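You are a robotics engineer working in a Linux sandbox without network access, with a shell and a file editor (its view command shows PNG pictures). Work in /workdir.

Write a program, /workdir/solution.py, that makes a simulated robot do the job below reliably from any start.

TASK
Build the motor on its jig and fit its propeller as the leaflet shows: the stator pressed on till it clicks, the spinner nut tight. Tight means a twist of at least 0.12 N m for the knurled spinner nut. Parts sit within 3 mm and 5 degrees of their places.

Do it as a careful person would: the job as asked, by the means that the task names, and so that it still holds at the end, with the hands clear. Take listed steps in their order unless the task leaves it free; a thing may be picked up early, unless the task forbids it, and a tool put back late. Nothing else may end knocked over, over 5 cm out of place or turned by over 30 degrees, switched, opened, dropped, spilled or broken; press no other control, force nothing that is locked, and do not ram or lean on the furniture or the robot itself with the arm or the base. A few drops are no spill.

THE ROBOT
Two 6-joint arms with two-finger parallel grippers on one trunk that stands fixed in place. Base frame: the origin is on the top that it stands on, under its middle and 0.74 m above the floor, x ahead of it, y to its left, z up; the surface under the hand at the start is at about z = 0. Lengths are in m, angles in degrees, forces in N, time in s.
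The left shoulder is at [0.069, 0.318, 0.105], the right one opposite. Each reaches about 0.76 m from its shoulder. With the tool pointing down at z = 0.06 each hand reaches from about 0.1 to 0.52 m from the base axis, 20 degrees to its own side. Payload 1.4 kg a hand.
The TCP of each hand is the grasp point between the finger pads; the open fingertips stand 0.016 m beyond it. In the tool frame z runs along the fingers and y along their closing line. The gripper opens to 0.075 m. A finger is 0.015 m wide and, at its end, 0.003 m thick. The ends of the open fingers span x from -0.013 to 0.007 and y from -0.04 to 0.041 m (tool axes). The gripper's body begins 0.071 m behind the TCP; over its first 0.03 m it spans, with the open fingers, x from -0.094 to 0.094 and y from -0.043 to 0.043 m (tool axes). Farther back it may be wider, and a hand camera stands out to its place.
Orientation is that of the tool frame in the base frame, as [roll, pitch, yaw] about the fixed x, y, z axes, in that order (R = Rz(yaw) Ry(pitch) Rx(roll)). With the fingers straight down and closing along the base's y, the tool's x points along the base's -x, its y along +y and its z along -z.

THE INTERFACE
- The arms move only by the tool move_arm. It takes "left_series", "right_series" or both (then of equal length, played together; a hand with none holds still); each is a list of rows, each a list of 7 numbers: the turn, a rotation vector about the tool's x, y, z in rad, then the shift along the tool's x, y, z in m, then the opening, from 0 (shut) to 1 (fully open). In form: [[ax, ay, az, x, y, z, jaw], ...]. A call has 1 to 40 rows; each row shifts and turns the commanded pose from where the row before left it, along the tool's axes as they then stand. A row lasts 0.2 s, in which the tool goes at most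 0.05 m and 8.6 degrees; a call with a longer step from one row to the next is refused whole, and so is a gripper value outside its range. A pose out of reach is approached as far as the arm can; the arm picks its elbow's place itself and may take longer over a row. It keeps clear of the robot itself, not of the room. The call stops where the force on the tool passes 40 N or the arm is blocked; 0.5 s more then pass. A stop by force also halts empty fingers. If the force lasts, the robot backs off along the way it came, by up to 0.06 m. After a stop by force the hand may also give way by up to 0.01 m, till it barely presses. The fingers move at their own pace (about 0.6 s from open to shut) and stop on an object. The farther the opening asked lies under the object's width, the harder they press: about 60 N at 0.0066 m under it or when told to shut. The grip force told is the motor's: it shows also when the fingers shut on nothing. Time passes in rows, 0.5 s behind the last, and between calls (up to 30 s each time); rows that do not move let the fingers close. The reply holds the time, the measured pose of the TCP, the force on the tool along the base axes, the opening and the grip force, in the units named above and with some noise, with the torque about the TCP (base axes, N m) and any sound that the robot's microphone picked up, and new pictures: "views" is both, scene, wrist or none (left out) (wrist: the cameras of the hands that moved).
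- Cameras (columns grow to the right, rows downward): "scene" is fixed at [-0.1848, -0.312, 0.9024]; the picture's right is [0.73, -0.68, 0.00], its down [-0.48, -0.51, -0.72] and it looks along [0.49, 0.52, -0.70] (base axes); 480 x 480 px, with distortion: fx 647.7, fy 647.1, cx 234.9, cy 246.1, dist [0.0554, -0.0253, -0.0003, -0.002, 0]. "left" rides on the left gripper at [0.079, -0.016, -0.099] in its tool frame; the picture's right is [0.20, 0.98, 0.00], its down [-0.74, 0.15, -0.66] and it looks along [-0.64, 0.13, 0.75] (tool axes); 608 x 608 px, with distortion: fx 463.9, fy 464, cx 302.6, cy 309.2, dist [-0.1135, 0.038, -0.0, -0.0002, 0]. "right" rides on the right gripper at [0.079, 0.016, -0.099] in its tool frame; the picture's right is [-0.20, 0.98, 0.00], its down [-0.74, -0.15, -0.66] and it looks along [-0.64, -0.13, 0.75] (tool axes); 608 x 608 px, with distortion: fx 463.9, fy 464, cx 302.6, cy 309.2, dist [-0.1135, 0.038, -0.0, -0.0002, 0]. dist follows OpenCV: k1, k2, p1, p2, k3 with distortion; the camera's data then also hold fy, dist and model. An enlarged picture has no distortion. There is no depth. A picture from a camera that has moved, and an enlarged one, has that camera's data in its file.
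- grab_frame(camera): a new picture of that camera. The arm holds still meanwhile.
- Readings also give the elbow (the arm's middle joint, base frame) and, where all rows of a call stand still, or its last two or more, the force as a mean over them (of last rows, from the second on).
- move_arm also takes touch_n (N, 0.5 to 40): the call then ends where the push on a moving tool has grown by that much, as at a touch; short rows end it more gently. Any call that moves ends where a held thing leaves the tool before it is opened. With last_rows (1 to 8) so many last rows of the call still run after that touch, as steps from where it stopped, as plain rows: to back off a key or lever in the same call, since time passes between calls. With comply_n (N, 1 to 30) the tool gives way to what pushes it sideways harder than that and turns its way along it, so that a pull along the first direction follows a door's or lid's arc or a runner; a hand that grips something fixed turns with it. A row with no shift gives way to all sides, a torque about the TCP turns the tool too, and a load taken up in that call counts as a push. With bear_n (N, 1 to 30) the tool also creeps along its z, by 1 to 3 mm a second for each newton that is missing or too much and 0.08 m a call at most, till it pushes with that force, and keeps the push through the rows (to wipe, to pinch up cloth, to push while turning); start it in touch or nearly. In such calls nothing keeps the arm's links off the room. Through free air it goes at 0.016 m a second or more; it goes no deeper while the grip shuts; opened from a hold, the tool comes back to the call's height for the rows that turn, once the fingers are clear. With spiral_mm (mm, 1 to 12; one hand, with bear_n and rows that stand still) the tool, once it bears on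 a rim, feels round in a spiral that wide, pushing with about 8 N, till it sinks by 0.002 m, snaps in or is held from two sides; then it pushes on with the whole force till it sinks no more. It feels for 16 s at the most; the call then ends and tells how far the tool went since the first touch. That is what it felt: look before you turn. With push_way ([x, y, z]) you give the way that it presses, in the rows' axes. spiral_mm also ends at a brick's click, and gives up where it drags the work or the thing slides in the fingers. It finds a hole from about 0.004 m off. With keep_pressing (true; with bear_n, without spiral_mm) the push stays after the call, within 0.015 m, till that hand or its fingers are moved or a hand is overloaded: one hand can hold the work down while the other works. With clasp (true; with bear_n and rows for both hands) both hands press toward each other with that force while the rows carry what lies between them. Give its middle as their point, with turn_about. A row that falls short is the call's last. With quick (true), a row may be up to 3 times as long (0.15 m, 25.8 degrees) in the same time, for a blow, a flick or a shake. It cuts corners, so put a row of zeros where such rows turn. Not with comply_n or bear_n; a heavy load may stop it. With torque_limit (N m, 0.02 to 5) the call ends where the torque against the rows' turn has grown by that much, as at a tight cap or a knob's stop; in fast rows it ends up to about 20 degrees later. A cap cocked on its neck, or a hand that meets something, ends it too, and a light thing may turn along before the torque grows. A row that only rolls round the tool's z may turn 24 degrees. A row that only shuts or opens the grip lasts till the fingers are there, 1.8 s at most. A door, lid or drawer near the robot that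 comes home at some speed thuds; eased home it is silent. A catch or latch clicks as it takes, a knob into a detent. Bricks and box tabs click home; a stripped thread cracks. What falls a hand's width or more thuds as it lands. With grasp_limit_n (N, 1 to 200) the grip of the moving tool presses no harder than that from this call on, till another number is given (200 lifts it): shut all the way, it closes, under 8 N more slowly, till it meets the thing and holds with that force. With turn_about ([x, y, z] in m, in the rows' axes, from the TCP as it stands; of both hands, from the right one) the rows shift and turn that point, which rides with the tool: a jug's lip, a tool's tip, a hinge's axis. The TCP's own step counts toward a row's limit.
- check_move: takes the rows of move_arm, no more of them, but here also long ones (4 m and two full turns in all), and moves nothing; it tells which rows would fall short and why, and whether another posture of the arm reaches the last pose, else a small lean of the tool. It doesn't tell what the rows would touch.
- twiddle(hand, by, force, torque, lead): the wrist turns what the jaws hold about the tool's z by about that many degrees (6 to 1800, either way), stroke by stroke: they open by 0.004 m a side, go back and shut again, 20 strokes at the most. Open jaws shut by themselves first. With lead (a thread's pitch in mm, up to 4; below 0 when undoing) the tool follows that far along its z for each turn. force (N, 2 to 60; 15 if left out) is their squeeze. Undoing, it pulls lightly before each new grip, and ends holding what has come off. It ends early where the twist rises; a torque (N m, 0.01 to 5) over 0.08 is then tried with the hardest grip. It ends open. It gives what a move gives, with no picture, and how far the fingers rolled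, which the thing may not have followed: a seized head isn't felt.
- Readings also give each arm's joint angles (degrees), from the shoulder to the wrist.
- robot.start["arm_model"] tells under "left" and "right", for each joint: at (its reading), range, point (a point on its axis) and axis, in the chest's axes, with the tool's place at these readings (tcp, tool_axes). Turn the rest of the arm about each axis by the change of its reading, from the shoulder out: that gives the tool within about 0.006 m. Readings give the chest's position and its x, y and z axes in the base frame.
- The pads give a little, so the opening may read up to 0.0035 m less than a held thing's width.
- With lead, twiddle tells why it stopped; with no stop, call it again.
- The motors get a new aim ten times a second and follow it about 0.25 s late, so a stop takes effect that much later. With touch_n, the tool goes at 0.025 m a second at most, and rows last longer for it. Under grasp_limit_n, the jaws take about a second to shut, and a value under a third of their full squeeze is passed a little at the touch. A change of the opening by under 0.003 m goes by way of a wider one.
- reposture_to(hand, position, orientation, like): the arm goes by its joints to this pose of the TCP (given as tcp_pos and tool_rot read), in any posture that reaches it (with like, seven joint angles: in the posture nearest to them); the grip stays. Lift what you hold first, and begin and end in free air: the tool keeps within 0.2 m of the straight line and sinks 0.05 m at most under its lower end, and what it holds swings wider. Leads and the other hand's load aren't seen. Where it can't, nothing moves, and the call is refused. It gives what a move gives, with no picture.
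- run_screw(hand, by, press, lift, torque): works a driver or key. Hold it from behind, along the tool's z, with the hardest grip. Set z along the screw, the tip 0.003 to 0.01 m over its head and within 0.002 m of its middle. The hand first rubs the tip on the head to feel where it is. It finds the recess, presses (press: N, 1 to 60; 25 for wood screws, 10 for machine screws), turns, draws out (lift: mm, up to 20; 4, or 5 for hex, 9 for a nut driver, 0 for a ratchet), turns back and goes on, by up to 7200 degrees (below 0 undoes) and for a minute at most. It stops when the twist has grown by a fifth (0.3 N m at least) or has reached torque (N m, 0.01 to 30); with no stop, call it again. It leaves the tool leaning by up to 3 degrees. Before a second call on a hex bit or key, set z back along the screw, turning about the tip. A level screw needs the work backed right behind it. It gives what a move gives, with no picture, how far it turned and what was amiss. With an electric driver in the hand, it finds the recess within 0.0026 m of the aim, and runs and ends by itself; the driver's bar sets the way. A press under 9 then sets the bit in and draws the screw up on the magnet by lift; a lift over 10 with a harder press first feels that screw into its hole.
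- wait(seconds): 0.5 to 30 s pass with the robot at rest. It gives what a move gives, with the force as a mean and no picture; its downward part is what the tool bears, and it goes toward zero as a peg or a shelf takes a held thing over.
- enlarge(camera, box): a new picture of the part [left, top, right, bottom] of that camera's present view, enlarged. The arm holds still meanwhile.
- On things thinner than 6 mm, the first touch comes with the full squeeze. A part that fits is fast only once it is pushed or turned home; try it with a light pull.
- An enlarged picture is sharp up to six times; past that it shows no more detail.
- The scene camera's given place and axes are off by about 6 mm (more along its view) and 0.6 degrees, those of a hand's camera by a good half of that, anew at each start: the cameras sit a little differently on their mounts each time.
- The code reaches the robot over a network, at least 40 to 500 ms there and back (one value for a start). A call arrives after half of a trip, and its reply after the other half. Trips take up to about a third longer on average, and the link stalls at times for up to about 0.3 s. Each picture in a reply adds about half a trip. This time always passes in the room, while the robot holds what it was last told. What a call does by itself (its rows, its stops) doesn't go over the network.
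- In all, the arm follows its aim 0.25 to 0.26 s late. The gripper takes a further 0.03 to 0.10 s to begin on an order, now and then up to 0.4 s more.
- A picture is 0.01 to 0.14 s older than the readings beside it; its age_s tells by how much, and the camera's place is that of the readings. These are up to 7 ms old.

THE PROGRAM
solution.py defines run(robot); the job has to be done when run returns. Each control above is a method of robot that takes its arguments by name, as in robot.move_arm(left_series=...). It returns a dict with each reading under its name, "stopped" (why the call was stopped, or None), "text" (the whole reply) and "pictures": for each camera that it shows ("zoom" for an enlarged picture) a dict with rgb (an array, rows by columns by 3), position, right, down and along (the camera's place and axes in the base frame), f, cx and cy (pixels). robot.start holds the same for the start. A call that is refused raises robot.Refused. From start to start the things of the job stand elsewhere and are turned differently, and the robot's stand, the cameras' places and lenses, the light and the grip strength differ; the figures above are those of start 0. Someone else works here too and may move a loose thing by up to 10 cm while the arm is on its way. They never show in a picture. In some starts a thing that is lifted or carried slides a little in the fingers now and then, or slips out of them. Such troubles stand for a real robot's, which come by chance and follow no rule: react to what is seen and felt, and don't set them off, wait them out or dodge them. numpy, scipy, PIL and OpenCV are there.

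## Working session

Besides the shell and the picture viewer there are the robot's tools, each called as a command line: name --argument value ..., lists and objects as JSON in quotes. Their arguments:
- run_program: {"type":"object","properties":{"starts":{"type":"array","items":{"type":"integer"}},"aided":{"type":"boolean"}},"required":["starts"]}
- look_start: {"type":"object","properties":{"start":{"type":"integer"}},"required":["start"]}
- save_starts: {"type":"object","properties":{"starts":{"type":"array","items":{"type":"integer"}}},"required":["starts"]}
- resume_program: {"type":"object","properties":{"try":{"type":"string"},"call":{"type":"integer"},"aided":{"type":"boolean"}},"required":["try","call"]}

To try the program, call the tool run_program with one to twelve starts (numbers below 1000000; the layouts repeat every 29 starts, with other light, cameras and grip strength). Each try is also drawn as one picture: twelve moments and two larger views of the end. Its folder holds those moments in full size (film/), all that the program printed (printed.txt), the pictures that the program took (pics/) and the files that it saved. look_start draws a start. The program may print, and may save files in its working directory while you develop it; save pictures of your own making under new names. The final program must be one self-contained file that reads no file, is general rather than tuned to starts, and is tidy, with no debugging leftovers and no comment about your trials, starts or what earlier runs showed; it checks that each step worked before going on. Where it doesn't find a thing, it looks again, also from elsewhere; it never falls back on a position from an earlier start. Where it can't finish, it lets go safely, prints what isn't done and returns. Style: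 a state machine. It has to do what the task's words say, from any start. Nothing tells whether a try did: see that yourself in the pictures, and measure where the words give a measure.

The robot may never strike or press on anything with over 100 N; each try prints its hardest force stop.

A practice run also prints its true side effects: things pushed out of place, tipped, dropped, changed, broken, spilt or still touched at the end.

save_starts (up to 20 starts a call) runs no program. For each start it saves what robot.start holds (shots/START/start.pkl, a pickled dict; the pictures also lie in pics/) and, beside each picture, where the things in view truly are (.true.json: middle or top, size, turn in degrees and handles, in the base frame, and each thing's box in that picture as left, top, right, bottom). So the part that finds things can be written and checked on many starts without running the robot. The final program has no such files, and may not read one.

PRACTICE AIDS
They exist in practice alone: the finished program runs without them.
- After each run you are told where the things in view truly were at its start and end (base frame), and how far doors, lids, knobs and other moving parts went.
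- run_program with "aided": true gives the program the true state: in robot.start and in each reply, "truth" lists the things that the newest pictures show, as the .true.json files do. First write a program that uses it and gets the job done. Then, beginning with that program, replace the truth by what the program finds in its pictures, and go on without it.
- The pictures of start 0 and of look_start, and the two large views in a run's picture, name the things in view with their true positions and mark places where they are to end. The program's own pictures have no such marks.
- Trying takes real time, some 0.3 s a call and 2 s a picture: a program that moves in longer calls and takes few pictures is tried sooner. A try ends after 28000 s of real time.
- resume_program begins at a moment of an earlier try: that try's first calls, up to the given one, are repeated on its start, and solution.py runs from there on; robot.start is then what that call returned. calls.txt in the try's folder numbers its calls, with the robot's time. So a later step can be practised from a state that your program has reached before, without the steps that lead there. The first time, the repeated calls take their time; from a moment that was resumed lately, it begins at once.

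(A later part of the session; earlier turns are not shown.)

run_program --starts '[31,32,35,36,38,39]'

```text
start 31: the program ran to its end; ended at 968 s after 807 calls; force stops 0; side effects: none; picture: runs/028_start31/film.png
truly, at the start (base frame, m): motor foot middle [0.174, 0.05, 0.014], turned 108.0 degrees; ball bearing middle [0.368, 0.263, 0.017], turned -90.0 degrees; ball bearing middle [0.368, 0.159, 0.017], turned -90.0 degrees; brass spacer middle [0.368, 0.211, 0.018], turned -90.0 degrees; rotor bell middle [0.507, -0.257, 0.027], turned -1.0 degrees; black propeller middle [0.388, -0.32, 0.019], turned -90.0 degrees; red washer middle [0.368, 0.107, 0.017], turned -90.0 degrees; copper wound stator middle [0.347, 0.054, 0.007], turned -103.0 degrees; knurled spinner nut middle [0.249, -0.153, 0.013], turned 36.0 degrees; ear defenders middle [0.618, 0.43, 0.041], turned -70.0 degrees; leaflet middle [0.604, 0.068, 0.133], turned -101.0 degrees; sticky notes middle [0.658, -0.52, 0.005], turned -78.0 degrees
truly, at the end (base frame, m): motor foot middle [0.328, -0.05, 0.049], turned 90.0 degrees; ball bearing middle [0.329, -0.05, 0.063], turned -90.0 degrees; rotor bell middle [0.223, 0.03, 0.026], turned 66.0 degrees; black propeller middle [0.211, 0.02, 0.019], turned -51.0 degrees; red washer middle [0.205, 0.016, 0.016], turned -146.0 degrees; copper wound stator middle [0.328, -0.05, 0.053], turned -110.0 degrees; knurled spinner nut middle [0.194, 0.006, 0.01], turned 18.0 degrees; ear defenders middle [0.618, 0.43, 0.041], turned -70.0 degrees
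GRASP: the motor foot is not to be seen where it should be
FIT: the spinner nut does not slip on
RELAY: the right arm was stopped: stopped in row 4 (right hand): the held thing left the tool; the commanded pose is now the measured one
FIND: the spinner nut is not to be found
Not done: fit the spinner nut, tighten the nut, set the propeller square

start 32: the program ran to its end; ended at 1060 s after 748 calls; force stops 1, the hardest at 40 N; side effects: none; picture: runs/028_start32/film.png
truly, at the start (base frame, m): motor foot middle [0.125, 0.578, 0.014], turned -70.0 degrees; ball bearing middle [0.32, 0.546, 0.008], turned -90.0 degrees; ball bearing middle [0.318, 0.459, 0.017], turned -90.0 degrees; brass spacer middle [0.318, 0.511, 0.018], turned -90.0 degrees; rotor bell middle [0.398, 0.17, 0.027], turned 110.0 degrees; black propeller middle [0.338, -0.02, 0.019], turned -90.0 degrees; red washer middle [0.318, 0.407, 0.017], turned -90.0 degrees; copper wound stator middle [0.405, 0.556, 0.007], turned -52.0 degrees; knurled spinner nut middle [0.393, 0.233, 0.013], turned -98.0 degrees; sticky notes middle [0.608, -0.22, 0.005], turned -78.0 degrees; ear defenders middle [0.568, 0.73, 0.041], turned -70.0 degrees
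truly, at the end (base frame, m): motor foot middle [0.278, 0.25, 0.049], turned -180.0 degrees; rotor bell middle [0.278, 0.251, 0.064], turned -1.0 degrees; black propeller middle [0.278, 0.251, 0.077], turned 168.0 degrees; red washer middle [0.278, 0.251, 0.084], turned -16.0 degrees; copper wound stator middle [0.278, 0.25, 0.053], turned -101.0 degrees; knurled spinner nut middle [0.278, 0.251, 0.1], turned -65.0 degrees; leaflet middle [0.555, 0.193, 0.133], turned -87.0 degrees; sticky notes middle [0.608, -0.22, 0.005], turned -78.0 degrees
BRACE: the fingertips do not rest on the bell
RECOVER: the right arm was stopped: stopped in row 5 (right hand): the held thing left the tool; the commanded pose is now the measured one
BRACE: the fingertips do not rest on the bell
RECOVER: the right arm was stopped: stopped in row 7 (right hand): the held thing left the tool; the commanded pose is now the measured one
BRACE: the fingertips do not rest on the bell
RECOVER: the right arm was stopped: stopped in row 8 (right hand): the held thing left the tool; the commanded pose is now the measured one
BRACE: the right arm was stopped: stopped in row 10 (right hand): the force on the tool passed its limit at 40 N (the readings are from after the stop); the commanded pose is now the measured one
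BRACE: the fingertips do not rest on the bell
RECOVER: the right arm was stopped: stopped in row 8 (right hand): the held thing left the tool; the commanded pose is now the measured one
Not done: tighten the nut, set the propeller square

start 35: the program ran to its end; ended at 1110 s after 800 calls; force stops 0; side effects: none; picture: runs/028_start35/film.png
truly, at the start (base frame, m): motor foot middle [0.017, 0.121, 0.014], turned -22.0 degrees; rotor bell middle [0.248, -0.236, 0.027], turned 86.0 degrees; black propeller middle [0.338, -0.37, 0.019], turned -90.0 degrees; red washer middle [0.318, 0.057, 0.017], turned -90.0 degrees; copper wound stator middle [0.133, -0.024, 0.007], turned 63.0 degrees; knurled spinner nut middle [0.348, -0.214, 0.013], turned -9.0 degrees; ear defenders middle [0.568, 0.38, 0.041], turned -70.0 degrees; leaflet middle [0.556, -0.011, 0.133], turned -101.0 degrees; sticky notes middle [0.608, -0.57, 0.005], turned -78.0 degrees
truly, at the end (base frame, m): motor foot middle [0.278, -0.1, 0.049], turned 180.0 degrees; ball bearing middle [0.279, -0.1, 0.06], turned -96.0 degrees; rotor bell middle [0.279, -0.1, 0.064], turned 137.0 degrees; black propeller middle [0.279, -0.1, 0.077], turned 91.0 degrees; red washer middle [0.279, -0.1, 0.084], turned -166.0 degrees; copper wound stator middle [0.278, -0.1, 0.053], turned 30.0 degrees; knurled spinner nut middle [0.279, -0.1, 0.1], turned 43.0 degrees; ear defenders middle [0.568, 0.38, 0.041], turned -70.0 degrees
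GRASP: the right arm has come too near to the robot itself
ALIGN: the left arm was stopped: stopped in row 5 (left hand): the held thing left the tool; the commanded pose is now the measured one
The motor is built and its nut is tight.

start 36: the program ran to its end; ended at 1097 s after 776 calls; force stops 0; side effects: none; picture: runs/028_start36/film.png
truly, at the start (base frame, m): motor foot middle [0.153, 0.123, 0.014], turned -14.0 degrees; ball bearing middle [0.368, 0.413, 0.017], turned -90.0 degrees; ball bearing middle [0.368, 0.309, 0.017], turned -90.0 degrees; brass spacer middle [0.368, 0.361, 0.018], turned -90.0 degrees; rotor bell middle [0.531, -0.198, 0.027], turned -20.0 degrees; black propeller middle [0.388, -0.17, 0.019], turned -90.0 degrees; red washer middle [0.368, 0.257, 0.017], turned -90.0 degrees; copper wound stator middle [0.435, 0.065, 0.007], turned -107.0 degrees; knurled spinner nut middle [0.403, -0.004, 0.013], turned -139.0 degrees; leaflet middle [0.598, 0.159, 0.133], turned -88.0 degrees; sticky notes middle [0.658, -0.37, 0.005], turned -78.0 degrees; ear defenders middle [0.618, 0.58, 0.041], turned -70.0 degrees
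truly, at the end (base frame, m): motor foot middle [0.328, 0.1, 0.049], turned 0.0 degrees; rotor bell middle [0.329, 0.1, 0.064], turned 117.0 degrees; black propeller middle [0.329, 0.1, 0.077], turned -89.0 degrees; red washer middle [0.329, 0.1, 0.084], turned -69.0 degrees; copper wound stator middle [0.328, 0.1, 0.053], turned -13.0 degrees; knurled spinner nut middle [0.329, 0.1, 0.1], turned -51.0 degrees; ear defenders middle [0.618, 0.58, 0.041], turned -70.0 degrees; leaflet middle [0.598, 0.159, 0.133], turned -88.0 degrees
ALIGN: the right arm was stopped: stopped in row 5 (right hand): the held thing left the tool; the commanded pose is now the measured one
The motor is built and its nut is tight.

start 38: the program ran to its end; ended at 1252 s after 846 calls; force stops 0; side effects: none; picture: runs/028_start38/film.png
truly, at the start (base frame, m): motor foot middle [0.118, 0.512, 0.014], turned 1.0 degrees; ball bearing middle [0.268, 0.513, 0.017], turned -90.0 degrees; ball bearing middle [0.268, 0.409, 0.017], turned -90.0 degrees; brass spacer middle [0.268, 0.461, 0.018], turned -90.0 degrees; rotor bell middle [0.352, -0.009, 0.027], turned -110.0 degrees; black propeller middle [0.288, -0.07, 0.019], turned -90.0 degrees; red washer middle [0.268, 0.357, 0.017], turned -90.0 degrees; copper wound stator middle [0.285, 0.623, 0.007], turned -167.0 degrees; knurled spinner nut middle [0.285, 0.092, 0.013], turned -68.0 degrees; sticky notes middle [0.558, -0.27, 0.005], turned -78.0 degrees; ear defenders middle [0.518, 0.68, 0.041], turned -70.0 degrees; leaflet middle [0.498, 0.33, 0.133], turned -77.0 degrees
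truly, at the end (base frame, m): motor foot middle [0.228, 0.2, 0.049], turned -90.0 degrees; rotor bell middle [0.228, 0.201, 0.064], turned 15.0 degrees; black propeller middle [0.228, 0.202, 0.077], turned -25.0 degrees; red washer middle [0.228, 0.202, 0.084], turned -174.0 degrees; copper wound stator middle [0.228, 0.2, 0.053], turned 70.0 degrees; knurled spinner nut middle [0.228, 0.201, 0.1], turned 127.0 degrees; leaflet middle [0.498, 0.33, 0.133], turned -77.0 degrees; sticky notes middle [0.558, -0.27, 0.005], turned -78.0 degrees; ear defenders middle [0.518, 0.68, 0.041], turned -70.0 degrees
FIT: the left arm was stopped: stopped in row 7 (left hand): the held thing left the tool; the commanded pose is now the measured one
CHECK: the stator is not to be seen on the motor
GRASP: the stator is not to be seen where it should be
BRACE: the fingertips do not rest on the bell
RECOVER: the right arm was stopped: stopped in row 6 (right hand): the held thing left the tool; the commanded pose is now the measured one
TIGHTEN: the left arm has come too near to the robot itself
BRACE: the fingertips do not rest on the bell
RECOVER: the right arm was stopped: stopped in row 7 (right hand): the held thing left the tool; the commanded pose is now the measured one
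BRACE: the fingertips do not rest on the bell
BRACE: the fingertips do not rest on the bell
RECOVER: the right arm was stopped: stopped in row 7 (right hand): the held thing left the tool; the commanded pose is now the measured one
BRACE: the fingertips do not rest on the bell
Not done: tighten the nut, set the propeller square

start 39: the program ran to its end; ended at 1413 s after 966 calls; force stops 0; side effects: none; picture: runs/028_start39/film.png
truly, at the start (base frame, m): motor foot middle [0.28, -0.027, 0.014], turned 20.0 degrees; ball bearing middle [0.368, 0.163, 0.017], turned -90.0 degrees; ball bearing middle [0.368, 0.059, 0.017], turned -90.0 degrees; brass spacer middle [0.367, 0.095, 0.014], turned -90.0 degrees; rotor bell middle [0.168, -0.14, 0.027], turned 116.0 degrees; black propeller middle [0.388, -0.42, 0.019], turned -90.0 degrees; red washer middle [0.368, 0.007, 0.017], turned -90.0 degrees; copper wound stator middle [0.16, -0.026, 0.007], turned -10.0 degrees; knurled spinner nut middle [0.164, -0.494, 0.013], turned 50.0 degrees; leaflet middle [0.554, -0.186, 0.133], turned -81.0 degrees; ear defenders middle [0.618, 0.33, 0.041], turned -70.0 degrees; sticky notes middle [0.658, -0.62, 0.005], turned -78.0 degrees
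truly, at the end (base frame, m): motor foot middle [0.328, -0.15, 0.049], turned 1.0 degrees; rotor bell middle [0.328, -0.151, 0.064], turned -99.0 degrees; black propeller middle [0.328, -0.15, 0.077], turned -158.0 degrees; red washer middle [0.328, -0.15, 0.084], turned -17.0 degrees; copper wound stator middle [0.328, -0.15, 0.053], turned -50.0 degrees; knurled spinner nut middle [0.328, -0.151, 0.1], turned 31.0 degrees; leaflet middle [0.554, -0.186, 0.133], turned -81.0 degrees
GRASP: the rotor bell is not to be seen where it should be
GRASP: the rotor bell is not to be seen between the fingers
BRACE: the fingertips do not rest on the bell
RECOVER: the left arm was stopped: stopped in row 6 (left hand): the held thing left the tool; the commanded pose is now the measured one
BRACE: the fingertips do not rest on the bell
RECOVER: the left arm was stopped: stopped in row 7 (left hand): the held thing left the tool; the commanded pose is now the measured one
BRACE: the fingertips do not rest on the bell
RECOVER: the left arm was stopped: stopped in row 7 (left hand): the held thing left the tool; the commanded pose is now the measured one
BRACE: the fingertips do not rest on the bell
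RECOVER: the left arm was stopped: stopped in row 7 (left hand): the held thing left the tool; the commanded pose is now the measured one
BRACE: the fingertips do not rest on the bell
FINISH: the left arm was stopped: stopped in row 7 (left hand): the held thing left the tool; the commanded pose is now the measured one
Not done: tighten the nut, set the propeller square
```

```bash
cd /workdir; for s in 32 39; do echo "#### $s"; awk '/== BRACE/{f=1} f' runs/028_start$s/out.txt | grep -vE "spinner nut \[|closed|route" | cut -c1-250 | head -42; done
```

```text
#### 32
 748.6 == BRACE spinner nut
 754.2    #213 jig with the foot [284.6 245.8   0.3] tilt [-0.9 -0.2] yaw -0.7 sup 0.64 moved [ 0.8 -0.1  0.1]
 754.2    #214 rotor bell [284.3 244.9  36.2] tilt [-0.4  0.4] yaw -4.5 sup 0.69 moved [ 0.9 -0.2 -0.6]
 754.2    blades [281.9 245.3  73.9] [-0.9 -0.8] 26.2
 776.0    reply left  F [ 1.8 -1.5  4.1] T [-0.01, 0.0, 0.05] roll -50.4
 778.1    nut turned 117.5 False total 1579
 782.9    #219 jig with the foot [284.5 245.7   0. ] tilt [-0.  -0.1] yaw -0.9 sup 0.69 moved [-0.2 -0.1 -0.2]
 782.9    #220 rotor bell [285.2 244.9  36.4] tilt [-0.2  0.3] yaw -1.7 sup 0.67 moved [0.6 0.  0.5]
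 782.9    blades [282.4 245.5  75.1] [-0.4  1.7] -91.2
 796.3    #222 jig with the foot [283.9 246.8   1.4] tilt [-0.  -0.3] yaw -1.1 sup 0.65 moved [-0.6  1.1  1.4]
 796.3    #223 rotor bell [284.4 246.5  37.8] tilt [0.4 1. ] yaw -1.8 sup 0.66 moved [-0.2  0.6  0. ]
 810.4    reply right  F [ -5.  -18.6   6.8] T [0.02, -0.19, 0.14] roll -12.0
 810.4 !! TROUBLE BRACE the fingertips do not rest on the bell 
 810.4 == RECOVER spinner nut
 812.0    reply right stopped in row 5 (right hand): the held thing left the tool; the commanded pose is now the measured one F [-1.6 -2.5  0.5] T [0.04, -0.02, 0.01] roll -12.3
 812.0 !! TROUBLE RECOVER the right arm was stopped: stopped in row 5 (right hand): the held thing left the tool; the commanded pose is now the measured one 
 812.0 == RECOVER spinner nut
 815.7 == BRACE spinner nut
 829.1    #224 jig with the foot [285.  244.9  -0.2] tilt [-0.   0.4] yaw -1.5 sup 0.61 moved [ 0.6 -0.8 -0.3]
 829.1    #225 rotor bell [285.7 246.   36.6] tilt [-0.6 -0.1] yaw -17.6 sup 0.74 moved [-0.   1.6  0.5]
 829.1    blades [284.6 247.4  74.1] [-1.4  1.4] -65.0
 848.7    reply left  F [ 1.3 -1.2  4.8] T [-0.03, -0.02, 0.05] roll -13.2
 850.7    nut turned 27.8 False total 1579
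 854.9    #230 jig with the foot [284.8 245.4  -0.1] tilt [0.  0.4] yaw -1.5 sup 0.59 moved [-0.2  0.5  0.2]
 854.9    #231 rotor bell [285.1 246.5  36.7] tilt [-0.6 -0.2] yaw -45.0 sup 0.69 moved [-0.5  0.  -0.1]
 854.9    blades [284.4 247.4  73.6] [-0.7  2.7] 87.3
 870.0    #233 jig with the foot [282.  248.5   1.7] tilt [0.3 0.4] yaw -1.3 sup 0.62 moved [-2.9  3.1  1.7]
 870.0    #234 rotor bell [282.8 250.3  37.8] tilt [0. 0.] yaw -45.3 sup 0.72 moved [ 0.3  0.7 -0.7]
 883.8    reply right  F [ -4.8 -23.7   9.5] T [0.02, -0.24, 0.17] roll -11.8
 883.8 !! TROUBLE BRACE the fingertips do not rest on the bell 
 883.8 == RECOVER spinner nut
 885.9    reply right stopped in row 7 (right hand): the held thing left the tool; the commanded pose is now the measured one F [-0.5 -0.3  0.8] T [-0.03, -0.01, -0.01] roll -12.4
 885.9 !! TROUBLE RECOVER the right arm was stopped: stopped in row 7 (right hand): the held thing left the tool; the commanded pose is now the measured one 
 885.9 == RECOVER spinner nut
 889.6 == BRACE spinner nut
 902.2    #235 jig with the foot [284.3 244.6  -0.2] tilt [0.1 0.3] yaw -1.1 sup 0.74 moved [-0.5 -0.9 -0.1]
 902.2    #236 rotor bell [284.5 245.9  36.6] tilt [-0.3  0.4] yaw -62.5 sup 0.77 moved [-0.1  0.3 -0. ]
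 902.2    blades [283.6 245.8  73.5] [-0.9 -1.1] 77.2
 915.0    #238 jig with the foot [282.  248.2   2.3] tilt [0.2 0.1] yaw -1.0 sup 0.62 moved [-2.3  3.6  2.5]
 915.0    #239 rotor bell [282.2 249.1  38.8] tilt [-0.1  1.2] yaw -62.6 sup 0.68 moved [-0.  -0.3 -0.3]
 928.6    reply right  F [ -4.5 -25.8   9.4] T [0.07, -0.25, 0.25] roll -11.9
 928.6 !! TROUBLE BRACE the fingertips do not rest on the bell 
#### 39
1175.5 == BRACE spinner nut
1180.5    #302 jig with the foot [ 331.  -147.7   -0.1] tilt [0.2 0.2] yaw 1.4 sup 0.66 moved [-0.5  0.3  0.6]
1180.5    #303 rotor bell [ 331.2 -148.    36.3] tilt [-0.6 -0.4] yaw -36.3 sup 0.75 moved [ 0.1 -0.7 -0.4]
1180.5    blades [ 329.8 -149.1   73.8] [-0.8 -0.2] -5.3
1197.7    reply right  F [2.  0.6 2.3] T [-0.07, -0.03, 0.09] roll 29.6
1199.7    nut turned 62.4 False total 1579
1203.4    #308 jig with the foot [ 331.3 -148.1   -0.1] tilt [-0.2 -0. ] yaw 1.3 sup 0.69 moved [ 0.3 -0.4 -0. ]
1203.4    #309 rotor bell [ 331.4 -148.2   36.5] tilt [-1.1  0.1] yaw -38.7 sup 0.62 moved [0.2 0.4 0.2]
1203.4    blades [ 328.1 -148.8   76.3] [-0.7  1.4] -68.0
1216.3    #311 jig with the foot [ 328.8 -151.1    1.3] tilt [0.2 0.3] yaw 0.7 sup 0.69 moved [-2.5 -3.   1.4]
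1216.3    #312 rotor bell [ 329.4 -151.6   37.4] tilt [-1.1  0.6] yaw -38.9 sup 0.71 moved [ 0.3 -0.6 -0.5]
1229.2    reply left  F [-9.4 19.5  9. ] T [0.01, -0.16, -0.11] roll -6.0
1229.2 !! TROUBLE BRACE the fingertips do not rest on the bell 
1229.2 == RECOVER spinner nut
1231.0    reply left stopped in row 6 (left hand): the held thing left the tool; the commanded pose is now the measured one F [-1.4  1.3  0.4] T [0.0, -0.05, -0.02] roll -6.2
1231.0 !! TROUBLE RECOVER the left arm was stopped: stopped in row 6 (left hand): the held thing left the tool; the commanded pose is now the measured one 
1231.0 == RECOVER spinner nut
1234.7 == BRACE spinner nut
1246.4    #313 jig with the foot [ 330.4 -148.9    0. ] tilt [ 0.4 -0.1] yaw 1.3 sup 0.75 moved [-0.9 -0.8  0.1]
1246.4    #314 rotor bell [ 331.1 -149.2   36.3] tilt [-0.3 -0.1] yaw -38.7 sup 0.78 moved [ 0.2 -0.2 -0.3]
1246.4    blades [ 329.5 -148.2   74.6] [-0.3  1.7] -68.5
1258.3    #316 jig with the foot [ 327.2 -151.3    1.7] tilt [0.  0.4] yaw 0.8 sup 0.71 moved [-3.2 -2.4  1.7]
1258.3    #317 rotor bell [ 328.2 -152.3   37.7] tilt [-0.4 -0.1] yaw -38.9 sup 0.75 moved [ 0.6 -0.9 -0.4]
1271.5    reply left  F [-10.3  23.3  11.5] T [0.02, -0.25, -0.13] roll -5.9
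1271.5 !! TROUBLE BRACE the fingertips do not rest on the bell 
1271.5 == RECOVER spinner nut
1273.5    reply left stopped in row 7 (left hand): the held thing left the tool; the commanded pose is now the measured one F [-0.6  0.7  0. ] T [0.03, 0.02, 0.01] roll -6.0
1273.5 !! TROUBLE RECOVER the left arm was stopped: stopped in row 7 (left hand): the held thing left the tool; the commanded pose is now the measured one 
1273.5 == RECOVER spinner nut
1277.2 == BRACE spinner nut
1290.2    #318 jig with the foot [ 330.  -147.1    0.4] tilt [0.6 0.4] yaw 1.4 sup 0.73 moved [-0.4  1.8  0.4]
1290.2    #319 rotor bell [ 330.7 -147.4   36.5] tilt [-0.3 -0.2] yaw -38.4 sup 0.79 moved [-0.1 -0.3 -0.3]
1290.2    blades [ 329.5 -148.5   74.7] [ 0.6 -1.1] -67.9
1303.3    #321 jig with the foot [ 328.2 -150.9    1.1] tilt [-0.2  0.3] yaw 0.9 sup 0.63 moved [-1.8 -3.8  0.7]
1303.3    #322 rotor bell [ 329.  -151.6   37.3] tilt [-0.   0.1] yaw -38.4 sup 0.74 moved [ 0.7 -0.3  0.2]
1316.9    reply left  F [-10.8  23.5  13.1] T [0.05, -0.22, -0.14] roll -5.8
1316.9 !! TROUBLE BRACE the fingertips do not rest on the bell 
1316.9 == RECOVER spinner nut
1319.0    reply left stopped in row 7 (left hand): the held thing left the tool; the commanded pose is now the measured one F [-1.   1.3 -0.5] T [0.01, 0.03, 0.02] roll -6.1
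1319.0 !! TROUBLE RECOVER the left arm was stopped: stopped in row 7 (left hand): the held thing left the tool; the commanded pose is now the measured one 
1319.0 == RECOVER spinner nut
1322.7 == BRACE spinner nut
```

```bash
cd /workdir; awk '/== FIT spinner/{f=1} f' runs/028_start31/out.txt | grep -vE "jig with|route" | cut -c1-230 | head -75
```

```text
 726.2 == FIT spinner nut
 731.3    #230 spinner nut [335.1 -52.6 106. ] tilt [-0.   0.3] yaw 26.1 sup 0.92 moved [-0.   0.1 -0.3]
 731.3    #232 rotor bell [334.7 -50.8  36.9] tilt [-0. -0.] yaw -22.8 sup 0.77 moved [-0.2 -0.2  0.3]
 731.3 REL spinner nut [  0.3  -1.7 106. ] [-0.3  0.7] yaw 25.7 hold [ 1.9 -0.  22.6] [-3.9  0.5] lag [-0.6 -0.9  0.5] F [-1.4, -1.8, -1.6]
 736.4    #233 spinner nut [333.4 -51.9  94.3] tilt [ 0.2 -2.4] yaw 25.9 sup 0.84 moved [-0.  -0.3  0.8]
 736.4    #235 rotor bell [336.  -51.2  37. ] tilt [-0.1 -0.1] yaw -23.0 sup 0.82 moved [-0.1  0.1  0. ]
 736.4 REL spinner nut [-2.5 -0.6 94.2] [ 0.  -1.9] yaw 25.7 hold [ 2.1  0.  21.8] [-1.4  1.2] lag [-2.1 -0.4 -6.1] F [1.1, 2.4, 0.8]
 740.9    #236 spinner nut [335.  -49.8  93.4] tilt [-0.1 -3.1] yaw 25.8 sup 0.81 moved [-0.  -0.2  0.4]
 740.9    #238 rotor bell [334.5 -50.8  37. ] tilt [0.7 1.9] yaw -23.0 sup 0.85 moved [-1.3 -0.1  0.1]
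 740.9 REL spinner nut [-0.1 -0.8 93.4] [-0.1 -2.8] yaw 25.7 hold [ 2.3  0.1 21.4] [-1.  1.] lag [-2.6  1.4  0.4] F [2.9, 2.5, 6.0]
 745.2    #239 spinner nut [335.3 -50.1  93.3] tilt [ 0.  -3.2] yaw 25.8 sup 0.8 moved [-0. -0.  0.]
 745.2    #241 rotor bell [334.7 -51.1  36.9] tilt [0.8 2. ] yaw -22.9 sup 0.84 moved [-0.1 -0.1  0. ]
 745.2 REL spinner nut [-0.1 -0.8 93.5] [-0.1 -2.7] yaw 25.6 hold [ 2.3  0.1 21.4] [-1.  1.] lag [-2.4  0.5  0.8] F [2.1, 2.2, 5.6]
 749.4    #242 spinner nut [335.1 -49.6  93.4] tilt [ 0.3 -3. ] yaw 25.8 sup 0.81 moved [-0. -0.  0.]
 749.4    #244 rotor bell [334.3 -50.8  37. ] tilt [1.  2.2] yaw -23.0 sup 0.84 moved [-0.  -0.1  0. ]
 749.4 REL spinner nut [-0.1 -0.8 93.5] [ 0.1 -2.7] yaw 25.6 hold [ 2.4  0.1 21.3] [-1.  1.] lag [-2.6  0.6  1. ] F [2.4, 2.5, 5.1]
 753.7    #245 spinner nut [335.4 -49.6  93.3] tilt [ 0.3 -2.9] yaw 25.6 sup 0.81 moved [-0.  0. -0.]
 753.7    #247 rotor bell [334.6 -50.9  36.9] tilt [1.  2.2] yaw -23.2 sup 0.85 moved [ 0.   0.2 -0. ]
 753.7 REL spinner nut [-0.1 -0.8 93.5] [ 0.3 -2.7] yaw 25.4 hold [ 2.3  0.1 21.3] [-1.   0.9] lag [-2.3 -0.   0.8] F [3.0, 3.7, 7.3]
 758.0    #248 spinner nut [335.4 -49.5  93.2] tilt [ 0.5 -2.8] yaw 25.5 sup 0.8 moved [-0. -0.  0.]
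 758.0    #250 rotor bell [334.4 -50.9  36.8] tilt [1.2 2.3] yaw -23.3 sup 0.86 moved [-0.  -0.1  0.1]
 758.0 REL spinner nut [-0.1 -0.8 93.5] [ 0.5 -2.5] yaw 25.4 hold [ 2.3  0.1 21.3] [-1.  1.] lag [-2.3 -0.5  0.8] F [3.2, 2.8, 5.1]
 762.4    #251 spinner nut [334.3 -48.2  93.5] tilt [ 0.5 -2.6] yaw 25.6 sup 0.81 moved [ 0.  0. -0.]
 762.4    #253 rotor bell [333.2 -49.8  37. ] tilt [1.3 2.5] yaw -23.1 sup 0.86 moved [-0.3  0.  -0. ]
 762.4 REL spinner nut [-0.1 -0.8 93.5] [ 0.6 -2.3] yaw 25.3 hold [ 2.3  0.1 21.4] [-1.  1.] lag [-3.5  0.4  1.2] F [0.8, -0.4, 4.0]
 766.7    #254 spinner nut [335.  -48.6  93.5] tilt [ 0.7 -2.4] yaw 25.5 sup 0.79 moved [ 0. -0.  0.]
 766.7    #256 rotor bell [333.7 -50.3  37. ] tilt [1.5 2.6] yaw -23.2 sup 0.85 moved [ 0. -0.  0.]
 766.7 REL spinner nut [-0.1 -0.8 93.5] [ 0.7 -2.2] yaw 25.3 hold [ 2.3  0.1 21.3] [-1.1  1. ] lag [-2.7 -0.6  0.9] F [2.8, 2.3, 5.8]
 771.0    #257 spinner nut [334.5 -48.   93.5] tilt [ 0.8 -2.3] yaw 25.5 sup 0.79 moved [-0. -0.  0.]
 771.0    #259 rotor bell [333.1 -50.   37.1] tilt [1.6 2.9] yaw -23.2 sup 0.85 moved [-0.  -0.2  0. ]
 771.0 REL spinner nut [-0.1 -0.8 93.6] [ 0.9 -2. ] yaw 25.2 hold [ 2.4  0.1 21.3] [-1.1  1. ] lag [-3.3 -0.4  0.9] F [1.7, 1.0, 5.1]
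 775.3    #260 spinner nut [334.2 -47.5  93.6] tilt [ 0.8 -2.1] yaw 25.6 sup 0.8 moved [ 0. -0. -0.]
 775.3    #262 rotor bell [332.8 -49.6  37.2] tilt [1.6 3. ] yaw -23.1 sup 0.83 moved [ 0.   0.1 -0. ]
 775.3 REL spinner nut [-0.1 -0.8 93.5] [ 0.9 -1.8] yaw 25.2 hold [ 2.4  0.1 21.3] [-1.1  1. ] lag [-3.6 -0.4  1.1] F [2.3, 1.2, 5.1]
 779.7    #263 spinner nut [334.5 -47.7  93.5] tilt [ 0.9 -1.9] yaw 25.5 sup 0.79 moved [ 0.   0.  -0.1]
 779.7    #265 rotor bell [333.  -49.9  37.1] tilt [1.7 3.2] yaw -23.2 sup 0.82 moved [ 0.  -0.1  0. ]
 779.7 REL spinner nut [-0.1 -0.7 93.5] [ 0.9 -1.6] yaw 25.2 hold [ 2.3  0.1 21.4] [-1.2  1. ] lag [-3.4 -1.1  0.9] F [2.4, 2.4, 4.9]
 784.0    #266 spinner nut [334.7 -47.4  93.4] tilt [ 1.  -1.6] yaw 25.5 sup 0.78 moved [ 0. -0.  0.]
 784.0    #268 rotor bell [333.1 -50.   37. ] tilt [1.8 3.5] yaw -23.1 sup 0.83 moved [-0.  -0.2  0.1]
 784.0 REL spinner nut [-0.1 -0.7 93.5] [ 1.  -1.3] yaw 25.2 hold [ 2.4  0.1 21.4] [-1.2  1.1] lag [-3.1 -1.2  0.8] F [2.8, 1.8, 6.0]
 788.3    #269 spinner nut [335.2 -47.7  93.5] tilt [ 1.  -1.4] yaw 25.5 sup 0.8 moved [ 0. -0.  0.]
 788.3    #271 rotor bell [333.6 -50.5  37.1] tilt [1.7 3.7] yaw -23.1 sup 0.83 moved [ 0.  -0.1  0. ]
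 788.3 REL spinner nut [-0.1 -0.7 93.5] [ 1.  -1.1] yaw 25.2 hold [ 2.4  0.1 21.3] [-1.3  1.1] lag [-2.7 -2.   1. ] F [3.1, 2.5, 4.5]
 788.3 !! TROUBLE FIT the spinner nut does not slip on 
 788.3 == RECOVER spinner nut
 792.4 == RELAY spinner nut
 795.4    reply right heard: pop F [ 8.8 -3.5 10.8] T [-0.1, -0.59, 0.07] roll -19.1
 797.1    reply right heard: snap | stopped in row 4 (right hand): the held thing left the tool; the commanded pose is now the measured one F [ 1.   0.1 -0.3] T [-0.01, 0.02, -0.03] roll -15.6
 797.1 !! TROUBLE RELAY the right arm was stopped: stopped in row 4 (right hand): the held thing left the tool; the commanded pose is now the measured one 
 797.1 == RECOVER spinner nut
 800.5 == FIND spinner nut
 803.2    #272 about right [ 60. -10.   0. 103.  82.  90.   0.] leaflet True nut[204   8]0.38
 803.2 == FIND spinner nut
 806.4    #273 about right [ 75. -10.   0.  88.  82.  90.   0.] leaflet True nut[204   8]0.38
 806.4 == FIND spinner nut
 818.4    #274 about left [  75.  -10.    0.   88.   82.   90. -112.] leaflet True nut[204   8]0.38
 818.4 == FIND spinner nut
 823.8    #275 about left [ 75. -10.   0.  88.  82.  90.  -0.] leaflet True nut[204   8]0.38
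 823.8 == FIND spinner nut
 835.8    #276 about right [  75.  -10.    0.   89.   82.   90. -112.] leaflet True nut[200   9]0.49
 835.8 == FIND spinner nut
 835.8 == INSPECT spinner nut
 835.8    grasp by right direct True roll 0 lean 6 strip 
 843.1    #277 about right [60. 18.  0. 83. 78. 88. 58.] leaflet True nut[203   7]0.45
 843.1    #278 spinner nut [196.9   8.   12.7] tilt [-0.5  0.3] yaw 0.0 sup 0.44 moved [-6.5  0.8 13.1]
 843.1    #279 spinner nut [197.7   7.9   9.6] tilt [ 0.8 -0. ] yaw 0.0 sup 0.44 moved [-5.7  0.7 10. ]
 843.1 == FIND spinner nut
 847.4    #280 about right [ 75. -10.   0.  88.  82.  90. 112.] leaflet True 
 847.4 == FIND spinner nut
 847.4 == INSPECT spinner nut
 847.4    grasp by right direct True roll -10 lean 3 strip 
 852.7    #281 about right [14. 26.  0. 73. 82. 88.  3.] leaflet True 
 852.7    #282 spinner nut [ 415.7 -219.3  -13.2] tilt [-0.3  0.3] yaw 0.0 sup 0.0 moved [ 12.8  -3.3 -12.8]
 852.7    #283 spinner nut [ 427.9 -214.4   -0.5] tilt [-0.3  0.3] yaw 0.0 sup 0.0 moved [25.   1.6  0. ]
 852.7 == FIND spinner nut
```

```bash
cd /workdir; for f in runs/02[2-8]_start*/out.txt; do if grep -q "== FIT spinner" $f; then echo "## $f"; awk '/== FIT spinner/{f=1} /== SCREW|== BRACE|RECOVER/{f=0} f' $f | grep -E "REL|reply|spinner nut \[.*" | grep -vE "^ *[0-9.]+    #.*sup 0\.[0-9]+ moved \[.*xx" | grep -E "REL|reply" | cut -c1-190 | head -7; fi; done
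```

```text
## runs/022_start0/out.txt
 778.2 REL spinner nut [ -0.2  -1.  104.3] [-0.5  0.2] yaw -13.7 hold [-4.5 -0.1 29.7] [2.  0.1] lag [-1.9 -0.5 -1.7] F [-0.9, 0.2, -0.8]
 784.2 REL spinner nut [ 0.6  3.  93.8] [ 0.1 -0. ] yaw -13.5 hold [-4.5 -0.1 29.9] [1.9 0.1] lag [ 1.5  1.8 -0. ] F [2.0, 0.5, 0.6]
 788.5 REL spinner nut [-0.1 -0.5 92.6] [-0.4 -0.1] yaw -13.5 hold [-4.5 -0.1 30.1] [2.1 0.3] lag [1.9 1.4 6.1] F [2.0, -0.7, 7.0]
 792.9 REL spinner nut [-0.1 -0.5 92.6] [-0.7  0. ] yaw -13.6 hold [-4.6 -0.2 30.3] [2.2 0.7] lag [2.1 1.7 6.5] F [3.4, 1.7, 6.8]
 797.2 REL spinner nut [-0.1 -0.5 92.7] [-0.7  0. ] yaw -13.6 hold [-4.6 -0.3 30.3] [2.4 0.8] lag [2.2 1.8 6.3] F [3.4, 0.3, 7.6]
 801.6 REL spinner nut [-0.1 -0.5 92.7] [-0.4  0.1] yaw -13.5 hold [-4.6 -0.3 30.4] [2.3 0.9] lag [2.1 2.2 6.2] F [1.5, 0.3, 5.5]
## runs/023_start13/out.txt
 721.6 REL spinner nut [ -1.5  -2.3 107.8] [0.7 0.4] yaw 18.5 hold [-0.7 -0.  20.4] [1.6 0.2] lag [0.4 0.4 0.6] F [-2.3, 1.9, -1.1]
 727.8 REL spinner nut [ 2.8 -0.1 93.8] [ 0.  -0.4] yaw 18.3 hold [-0.8 -0.  20.4] [1.6 0.2] lag [ 1.3 -0.4 -2.2] F [1.5, -0.5, 0.5]
 732.5 REL spinner nut [-0.1 -0.  91.8] [0.2 0.2] yaw 18.4 hold [-0.8 -0.  20.6] [1.5 0.3] lag [1.7 0.2 3.3] F [2.0, -1.8, 4.3]
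 742.9 REL spinner nut [ 0.4  0.1 92. ] [1.  0.9] yaw 23.7 hold [-0.6 -0.1 19.9] [ 2.2 -0.1] lag [-1.  -0.3 -4.2] F [-2.1, 1.7, -1.5]
## runs/023_start14/out.txt
1811.7 REL spinner nut [  1.9   0.2 106.5] [-0.7  1. ] yaw 34.0 hold [-0.2 -0.2 23.1] [0.8 0.7] lag [0.6 0.2 1. ] F [-2.0, -2.4, -0.2]
1817.8 REL spinner nut [ 0.   0.2 91.3] [0.4 0.3] yaw 33.3 hold [-0.2 -0.2 23.1] [0.8 0.7] lag [ 1.3  1.5 -3.1] F [1.6, 1.3, 0.3]
1822.2 REL spinner nut [-0.   0.2 91.3] [0.2 0. ] yaw 33.5 hold [-0.3 -0.2 23.1] [0.8 0.7] lag [0.1 1.7 1. ] F [4.0, 3.8, 4.0]
1833.4 REL spinner nut [ 0.  -0.  91.4] [-1.1  0.9] yaw 13.4 hold [-0.1 -0.2 22.7] [1.7 0.7] lag [ 0.2 -1.1 -4.4] F [-2.0, -1.5, -2.6]
## runs/023_start4/out.txt
1781.2 REL spinner nut [  3.1  -0.9 107.5] [-0.2  0. ] yaw 17.0 hold [-0.2 -0.2 24.5] [0.6 0.3] lag [0.9 1.4 1.5] F [0.7, -0.1, 1.6]
1787.1 REL spinner nut [-3.3  2.2 92.5] [0.3 0.6] yaw 17.5 hold [-0.2 -0.2 24.5] [0.6 0.2] lag [-2.4  2.3 -3.3] F [0.3, 0.9, 0.0]
1791.7 REL spinner nut [-0.1  0.3 91.2] [0.1 0.4] yaw 17.6 hold [-0.1 -0.2 24.3] [0.6 0.3] lag [-2.4  2.4  0.9] F [1.9, 4.3, 4.3]
1802.6 REL spinner nut [ 0.   0.4 92. ] [-1.3  1.7] yaw 3.1 hold [ 0.2 -0.  23.3] [1.9 0.3] lag [-0.4 -0.4 -4.5] F [-2.6, -1.6, -1.6]
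## runs/023_start5/out.txt
1554.4 REL spinner nut [ -2.8  -0.8 105.8] [ 0.1 -0.1] yaw -6.5 hold [-1.5  0.1 20.6] [-3.7 -0. ] lag [ 0.8 -0.3 -0.4] F [-1.7, 1.2, -1.0]
1562.2 REL spinner nut [ 3.7 -1.1 96.9] [-0.3 -0.4] yaw -6.9 hold [-1.4  0.1 20.5] [-3.6 -0.1] lag [0.1 2.2 1.2] F [2.7, -1.5, 0.6]
1568.6 REL spinner nut [ 0.  -0.1 91.7] [ 0.1 -0.3] yaw -6.9 hold [-1.4  0.1 20.5] [-3.6 -0.1] lag [0.6 2.2 6.3] F [3.3, -3.0, 3.8]
1580.5 REL spinner nut [ 0.2 -0.2 92.2] [ 1.1 -0.1] yaw 18.1 hold [-1.2 -0.  20.1] [-3.6 -0.2] lag [-1.   0.9 -2.5] F [0.7, -1.2, -1.8]
## runs/023_start8/out.txt
1456.7 REL spinner nut [  1.5  -0.4 104.2] [-1.1  1.4] yaw 7.3 hold [-0.6 -0.4 24. ] [0.6 1.8] lag [ 0.  -0.   0.1] F [-2.1, -1.1, -1.9]
1462.5 REL spinner nut [-0.3  0.6 97.2] [0.2 0.2] yaw 6.9 hold [-0.6 -0.4 24. ] [0.6 1.9] lag [-0.3 -1.4  0.2] F [-0.1, -0.1, 0.9]
1467.4 REL spinner nut [-0.1  0.1 91. ] [0.2 0.2] yaw 7.0 hold [-0.6 -0.4 24. ] [0.6 1.8] lag [ 0.4 -0.7  4.4] F [2.5, 1.8, 6.3]
1478.4 REL spinner nut [-0.   0.3 91.8] [-0.4  0.8] yaw -12.1 hold [-0.1 -0.2 22.8] [1.8 1.7] lag [-0.6 -0.5 -4.8] F [-3.3, -0.9, -2.3]
## runs/024_start17/out.txt
 657.0 REL spinner nut [ -1.6  -2.7 106.8] [0.2 0.1] yaw 42.2 hold [ 0.2 -0.  22.6] [ 2.1 -0.3] lag [ 0.6 -0.1 -0.4] F [-1.6, 0.7, -0.2]
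 662.8 REL spinner nut [ 0.1 -0.1 97.3] [-0.2 -0.4] yaw 41.6 hold [ 0.2 -0.  22.7] [ 2.1 -0.2] lag [-0.6  0.2 -0.2] F [1.0, -1.2, 0.4]
 668.0 REL spinner nut [-0.3  0.1 92.4] [ 0.1 -0.1] yaw 41.6 hold [ 0.2 -0.  22.6] [ 2.1 -0.3] lag [-0.3  0.6  4.9] F [2.6, -1.0, 4.5]
 675.0 REL spinner nut [-0.2  0.2 92.3] [1.  0.7] yaw -15.6 hold [ 0.2 -0.  22.6] [ 2.3 -0.3] lag [-0.4  0.5 -3.2] F [-1.0, 1.7, -1.9]
## runs/024_start4/out.txt
 691.5 REL spinner nut [  3.1  -2.1 105.5] [-0.1  0.5] yaw 27.0 hold [-2.3 -0.4 22. ] [1.2 1.1] lag [ 0.1  0.7 -0.8] F [-0.2, -1.9, 1.2]
 697.1 REL spinner nut [-2.6  2.6 96.2] [0.1 0.4] yaw 26.5 hold [-2.3 -0.4 22. ] [1.2 1.1] lag [-1.   1.5 -0.8] F [0.9, 1.1, 0.8]
 702.0 REL spinner nut [-0.2  0.1 91. ] [-0.1  0.4] yaw 26.6 hold [-2.3 -0.3 22. ] [1.1 1. ] lag [-1.4  1.7  3.2] F [1.5, 2.0, 5.0]
 712.9 REL spinner nut [ 0.   0.3 92.1] [-1.   2.1] yaw 6.9 hold [-1.8 -0.2 20.7] [2.8 1.1] lag [-0.8 -0.7 -4.1] F [-2.0, -1.7, -2.3]
## runs/026_start1/out.txt
 755.5 REL spinner nut [  0.1  -0.2 104.4] [-0.   1.5] yaw -16.8 hold [-0.3 -0.3 22. ] [0.9 1.3] lag [0.1 0.6 0. ] F [-0.7, -0.5, -0.3]
 763.1 REL spinner nut [-0.8  0.1 94.9] [ 0.2 -0.1] yaw -16.5 hold [-0.3 -0.3 22. ] [0.9 1.3] lag [ 0.1 -0.2  0.9] F [2.2, 2.2, 0.4]
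 768.9 REL spinner nut [ 0.2  0.3 91.2] [ 0.1 -0.4] yaw -16.5 hold [-0.3 -0.3 22. ] [0.9 1.2] lag [-0.7  0.1  5.4] F [1.7, 3.3, 5.5]
 779.9 REL spinner nut [-0.1  0.3 92.3] [-0.5  1.2] yaw 9.6 hold [ 0.2 -0.1 20.9] [2.  1.3] lag [-0.6 -1.5 -4.4] F [-1.2, 0.3, -2.1]
## runs/026_start15/out.txt
 656.0 REL spinner nut [  1.7  -1.2 106.2] [-0.3  0.6] yaw -33.7 hold [-0.7  0.1 21.9] [ 1.8 -0.6] lag [ 0.2 -0.3  0.6] F [0.8, -0.7, 0.5]
 662.1 REL spinner nut [-0.2  2.9 94.2] [0.2 0.3] yaw -33.7 hold [-0.7  0.  21.8] [ 1.9 -0.6] lag [ 0.3  2.5 -0.3] F [1.2, -0.8, 1.8]
 666.7 REL spinner nut [-0.1 -0.3 92.1] [0.1 0.4] yaw -33.6 hold [-0.7  0.1 21.8] [ 1.9 -0.6] lag [1.2 2.9 5. ] F [3.2, -0.3, 5.0]
 676.3 REL spinner nut [ 0.2  0.4 92. ] [0.6 1.7] yaw -8.8 hold [-0.6  0.  21.5] [ 2.1 -0.8] lag [-0.3  1.5 -4.1] F [-3.3, 0.3, -2.9]
## runs/028_start31/out.txt
 731.3 REL spinner nut [  0.3  -1.7 106. ] [-0.3  0.7] yaw 25.7 hold [ 1.9 -0.  22.6] [-3.9  0.5] lag [-0.6 -0.9  0.5] F [-1.4, -1.8, -1.6]
 736.4 REL spinner nut [-2.5 -0.6 94.2] [ 0.  -1.9] yaw 25.7 hold [ 2.1  0.  21.8] [-1.4  1.2] lag [-2.1 -0.4 -6.1] F [1.1, 2.4, 0.8]
 740.9 REL spinner nut [-0.1 -0.8 93.4] [-0.1 -2.8] yaw 25.7 hold [ 2.3  0.1 21.4] [-1.  1.] lag [-2.6  1.4  0.4] F [2.9, 2.5, 6.0]
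 745.2 REL spinner nut [-0.1 -0.8 93.5] [-0.1 -2.7] yaw 25.6 hold [ 2.3  0.1 21.4] [-1.  1.] lag [-2.4  0.5  0.8] F [2.1, 2.2, 5.6]
 749.4 REL spinner nut [-0.1 -0.8 93.5] [ 0.1 -2.7] yaw 25.6 hold [ 2.4  0.1 21.3] [-1.  1.] lag [-2.6  0.6  1. ] F [2.4, 2.5, 5.1]
 753.7 REL spinner nut [-0.1 -0.8 93.5] [ 0.3 -2.7] yaw 25.4 hold [ 2.3  0.1 21.3] [-1.   0.9] lag [-2.3 -0.   0.8] F [3.0, 3.7, 7.3]
 758.0 REL spinner nut [-0.1 -0.8 93.5] [ 0.5 -2.5] yaw 25.4 hold [ 2.3  0.1 21.3] [-1.  1.] lag [-2.3 -0.5  0.8] F [3.2, 2.8, 5.1]
## runs/028_start32/out.txt
 559.6 REL spinner nut [ -0.5  -0.  107.2] [-1.  -0.9] yaw 19.9 hold [-0.9  0.2 22.4] [ 1.4 -1.3] lag [-1.9 -0.5  0.5] F [-2.8, 0.6, -1.2]
 566.2 REL spinner nut [ 0.5  1.7 94.7] [ 0.3 -0.1] yaw 19.6 hold [-0.8  0.2 22.4] [ 1.5 -1.3] lag [ 0.5  1.1 -0.3] F [-0.3, 1.1, 1.6]
 571.4 REL spinner nut [-0.2 -0.2 92.4] [-0.1 -0.1] yaw 19.7 hold [-0.9  0.2 22.4] [ 1.5 -1.4] lag [0.7 1.3 5.6] F [1.7, 0.7, 7.5]
 581.6 REL spinner nut [ 0.  -0.3 90.7] [0.1 0.2] yaw 44.7 hold [-1.6  0.4 23.6] [ 1.4 -1.3] lag [-0.8  0.7 -4.6] F [0.2, -0.9, -1.7]
## runs/028_start35/out.txt
 758.5 REL spinner nut [  1.   -0.7 103.5] [0.  1.4] yaw 24.5 hold [ 0.1 -0.1 22.1] [0.1 0.1] lag [ 0.3 -0.1 -0.8] F [-1.5, -1.5, -0.2]
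 764.8 REL spinner nut [ 0.8  0.2 96.9] [-0.3  0.2] yaw 24.8 hold [ 0.1 -0.1 22.1] [0.1 0.2] lag [0.2 0.2 0.8] F [0.9, 1.0, -0.1]
 770.2 REL spinner nut [ 0.1  0.2 91.2] [-0.4 -0. ] yaw 24.8 hold [ 0.1 -0.1 22.1] [0.1 0.2] lag [ 0.5 -0.4  5.4] F [-0.6, 0.5, 2.6]
 780.2 REL spinner nut [-0.1 -0.3 91.5] [-0.5  0.2] yaw -38.9 hold [ 0.3 -0.  21.6] [0.9 0.1] lag [-1.  -1.1 -4.3] F [0.3, -0.2, -2.1]
## runs/028_start36/out.txt
 747.0 REL spinner nut [ -0.8  -1.5 107.1] [ 0.5 -0. ] yaw 35.8 hold [ 2.2  0.1 23.4] [-6.3 -0.7] lag [-0.6  0.4  1.8] F [0.8, -1.4, 0.4]
 753.3 REL spinner nut [ 1.6  2.5 98. ] [-0.2 -0.4] yaw 36.0 hold [ 2.5  0.  22.8] [-6.2 -0.6] lag [2.1 2.  1. ] F [2.1, -2.2, 1.8]
 759.0 REL spinner nut [-0.6 -0.1 92.8] [-0.7 -0.3] yaw 36.2 hold [ 2.5  0.  22.8] [-6.1 -0.6] lag [1.8 2.1 6.9] F [4.3, -0.9, 4.6]
 769.0 REL spinner nut [ 0.3  0.4 92.2] [0.4 1. ] yaw -28.3 hold [ 2.3  0.1 23.1] [-6.2 -0.7] lag [-0.7  0.8 -2.1] F [-2.0, 1.5, -2.3]
## runs/028_start38/out.txt
 652.5 REL spinner nut [  1.2   2.  104.1] [0.3 0.3] yaw -25.0 hold [-0.1 -0.  20.4] [ 2. -0.] lag [-1.8  1.   0.8] F [-2.4, 2.1, -2.5]
 659.2 REL spinner nut [-0.3 -0.3 95. ] [-0.1  0.1] yaw -24.7 hold [-0.1 -0.1 20.3] [2.1 0.1] lag [ 0.  -1.9 -0.3] F [0.5, -0.7, 0.4]
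 664.5 REL spinner nut [-0.2 -0.  92.2] [-0.2  0. ] yaw -24.7 hold [-0.1 -0.  20.3] [ 2.1 -0. ] lag [-0.  -2.   5.1] F [3.4, -0.7, 5.9]
 674.8 REL spinner nut [ 0.1  0.3 92. ] [-0.4  0.3] yaw 0.6 hold [-0.1 -0.1 20.1] [ 2.5 -0.3] lag [-0.7  0.4 -2.8] F [-1.1, 1.5, -3.6]
## runs/028_start39/out.txt
 972.2 REL spinner nut [  3.1   0.7 105.5] [-1.   1.5] yaw -1.1 hold [-0.6 -0.3 24. ] [1.4 1.4] lag [1.1 0.3 0.8] F [-1.2, -2.8, -1.5]
 978.5 REL spinner nut [-1.   2.2 95.7] [0.2 0.1] yaw -0.9 hold [-0.7 -0.3 24.1] [1.3 1.3] lag [0.7 0.5 0.5] F [1.9, 1.7, 0.5]
 983.6 REL spinner nut [ 0.   0.2 91.3] [-0.1 -0.1] yaw -0.7 hold [-0.7 -0.3 24.1] [1.3 1.3] lag [0.4 1.6 5.3] F [2.7, 2.0, 7.2]
 994.8 REL spinner nut [-0.   0.3 92. ] [-0.6  1.3] yaw -15.2 hold [-0.2 -0.2 23. ] [2.4 1.3] lag [-0.6 -0.4 -2.2] F [-2.1, 0.7, -3.1]
```

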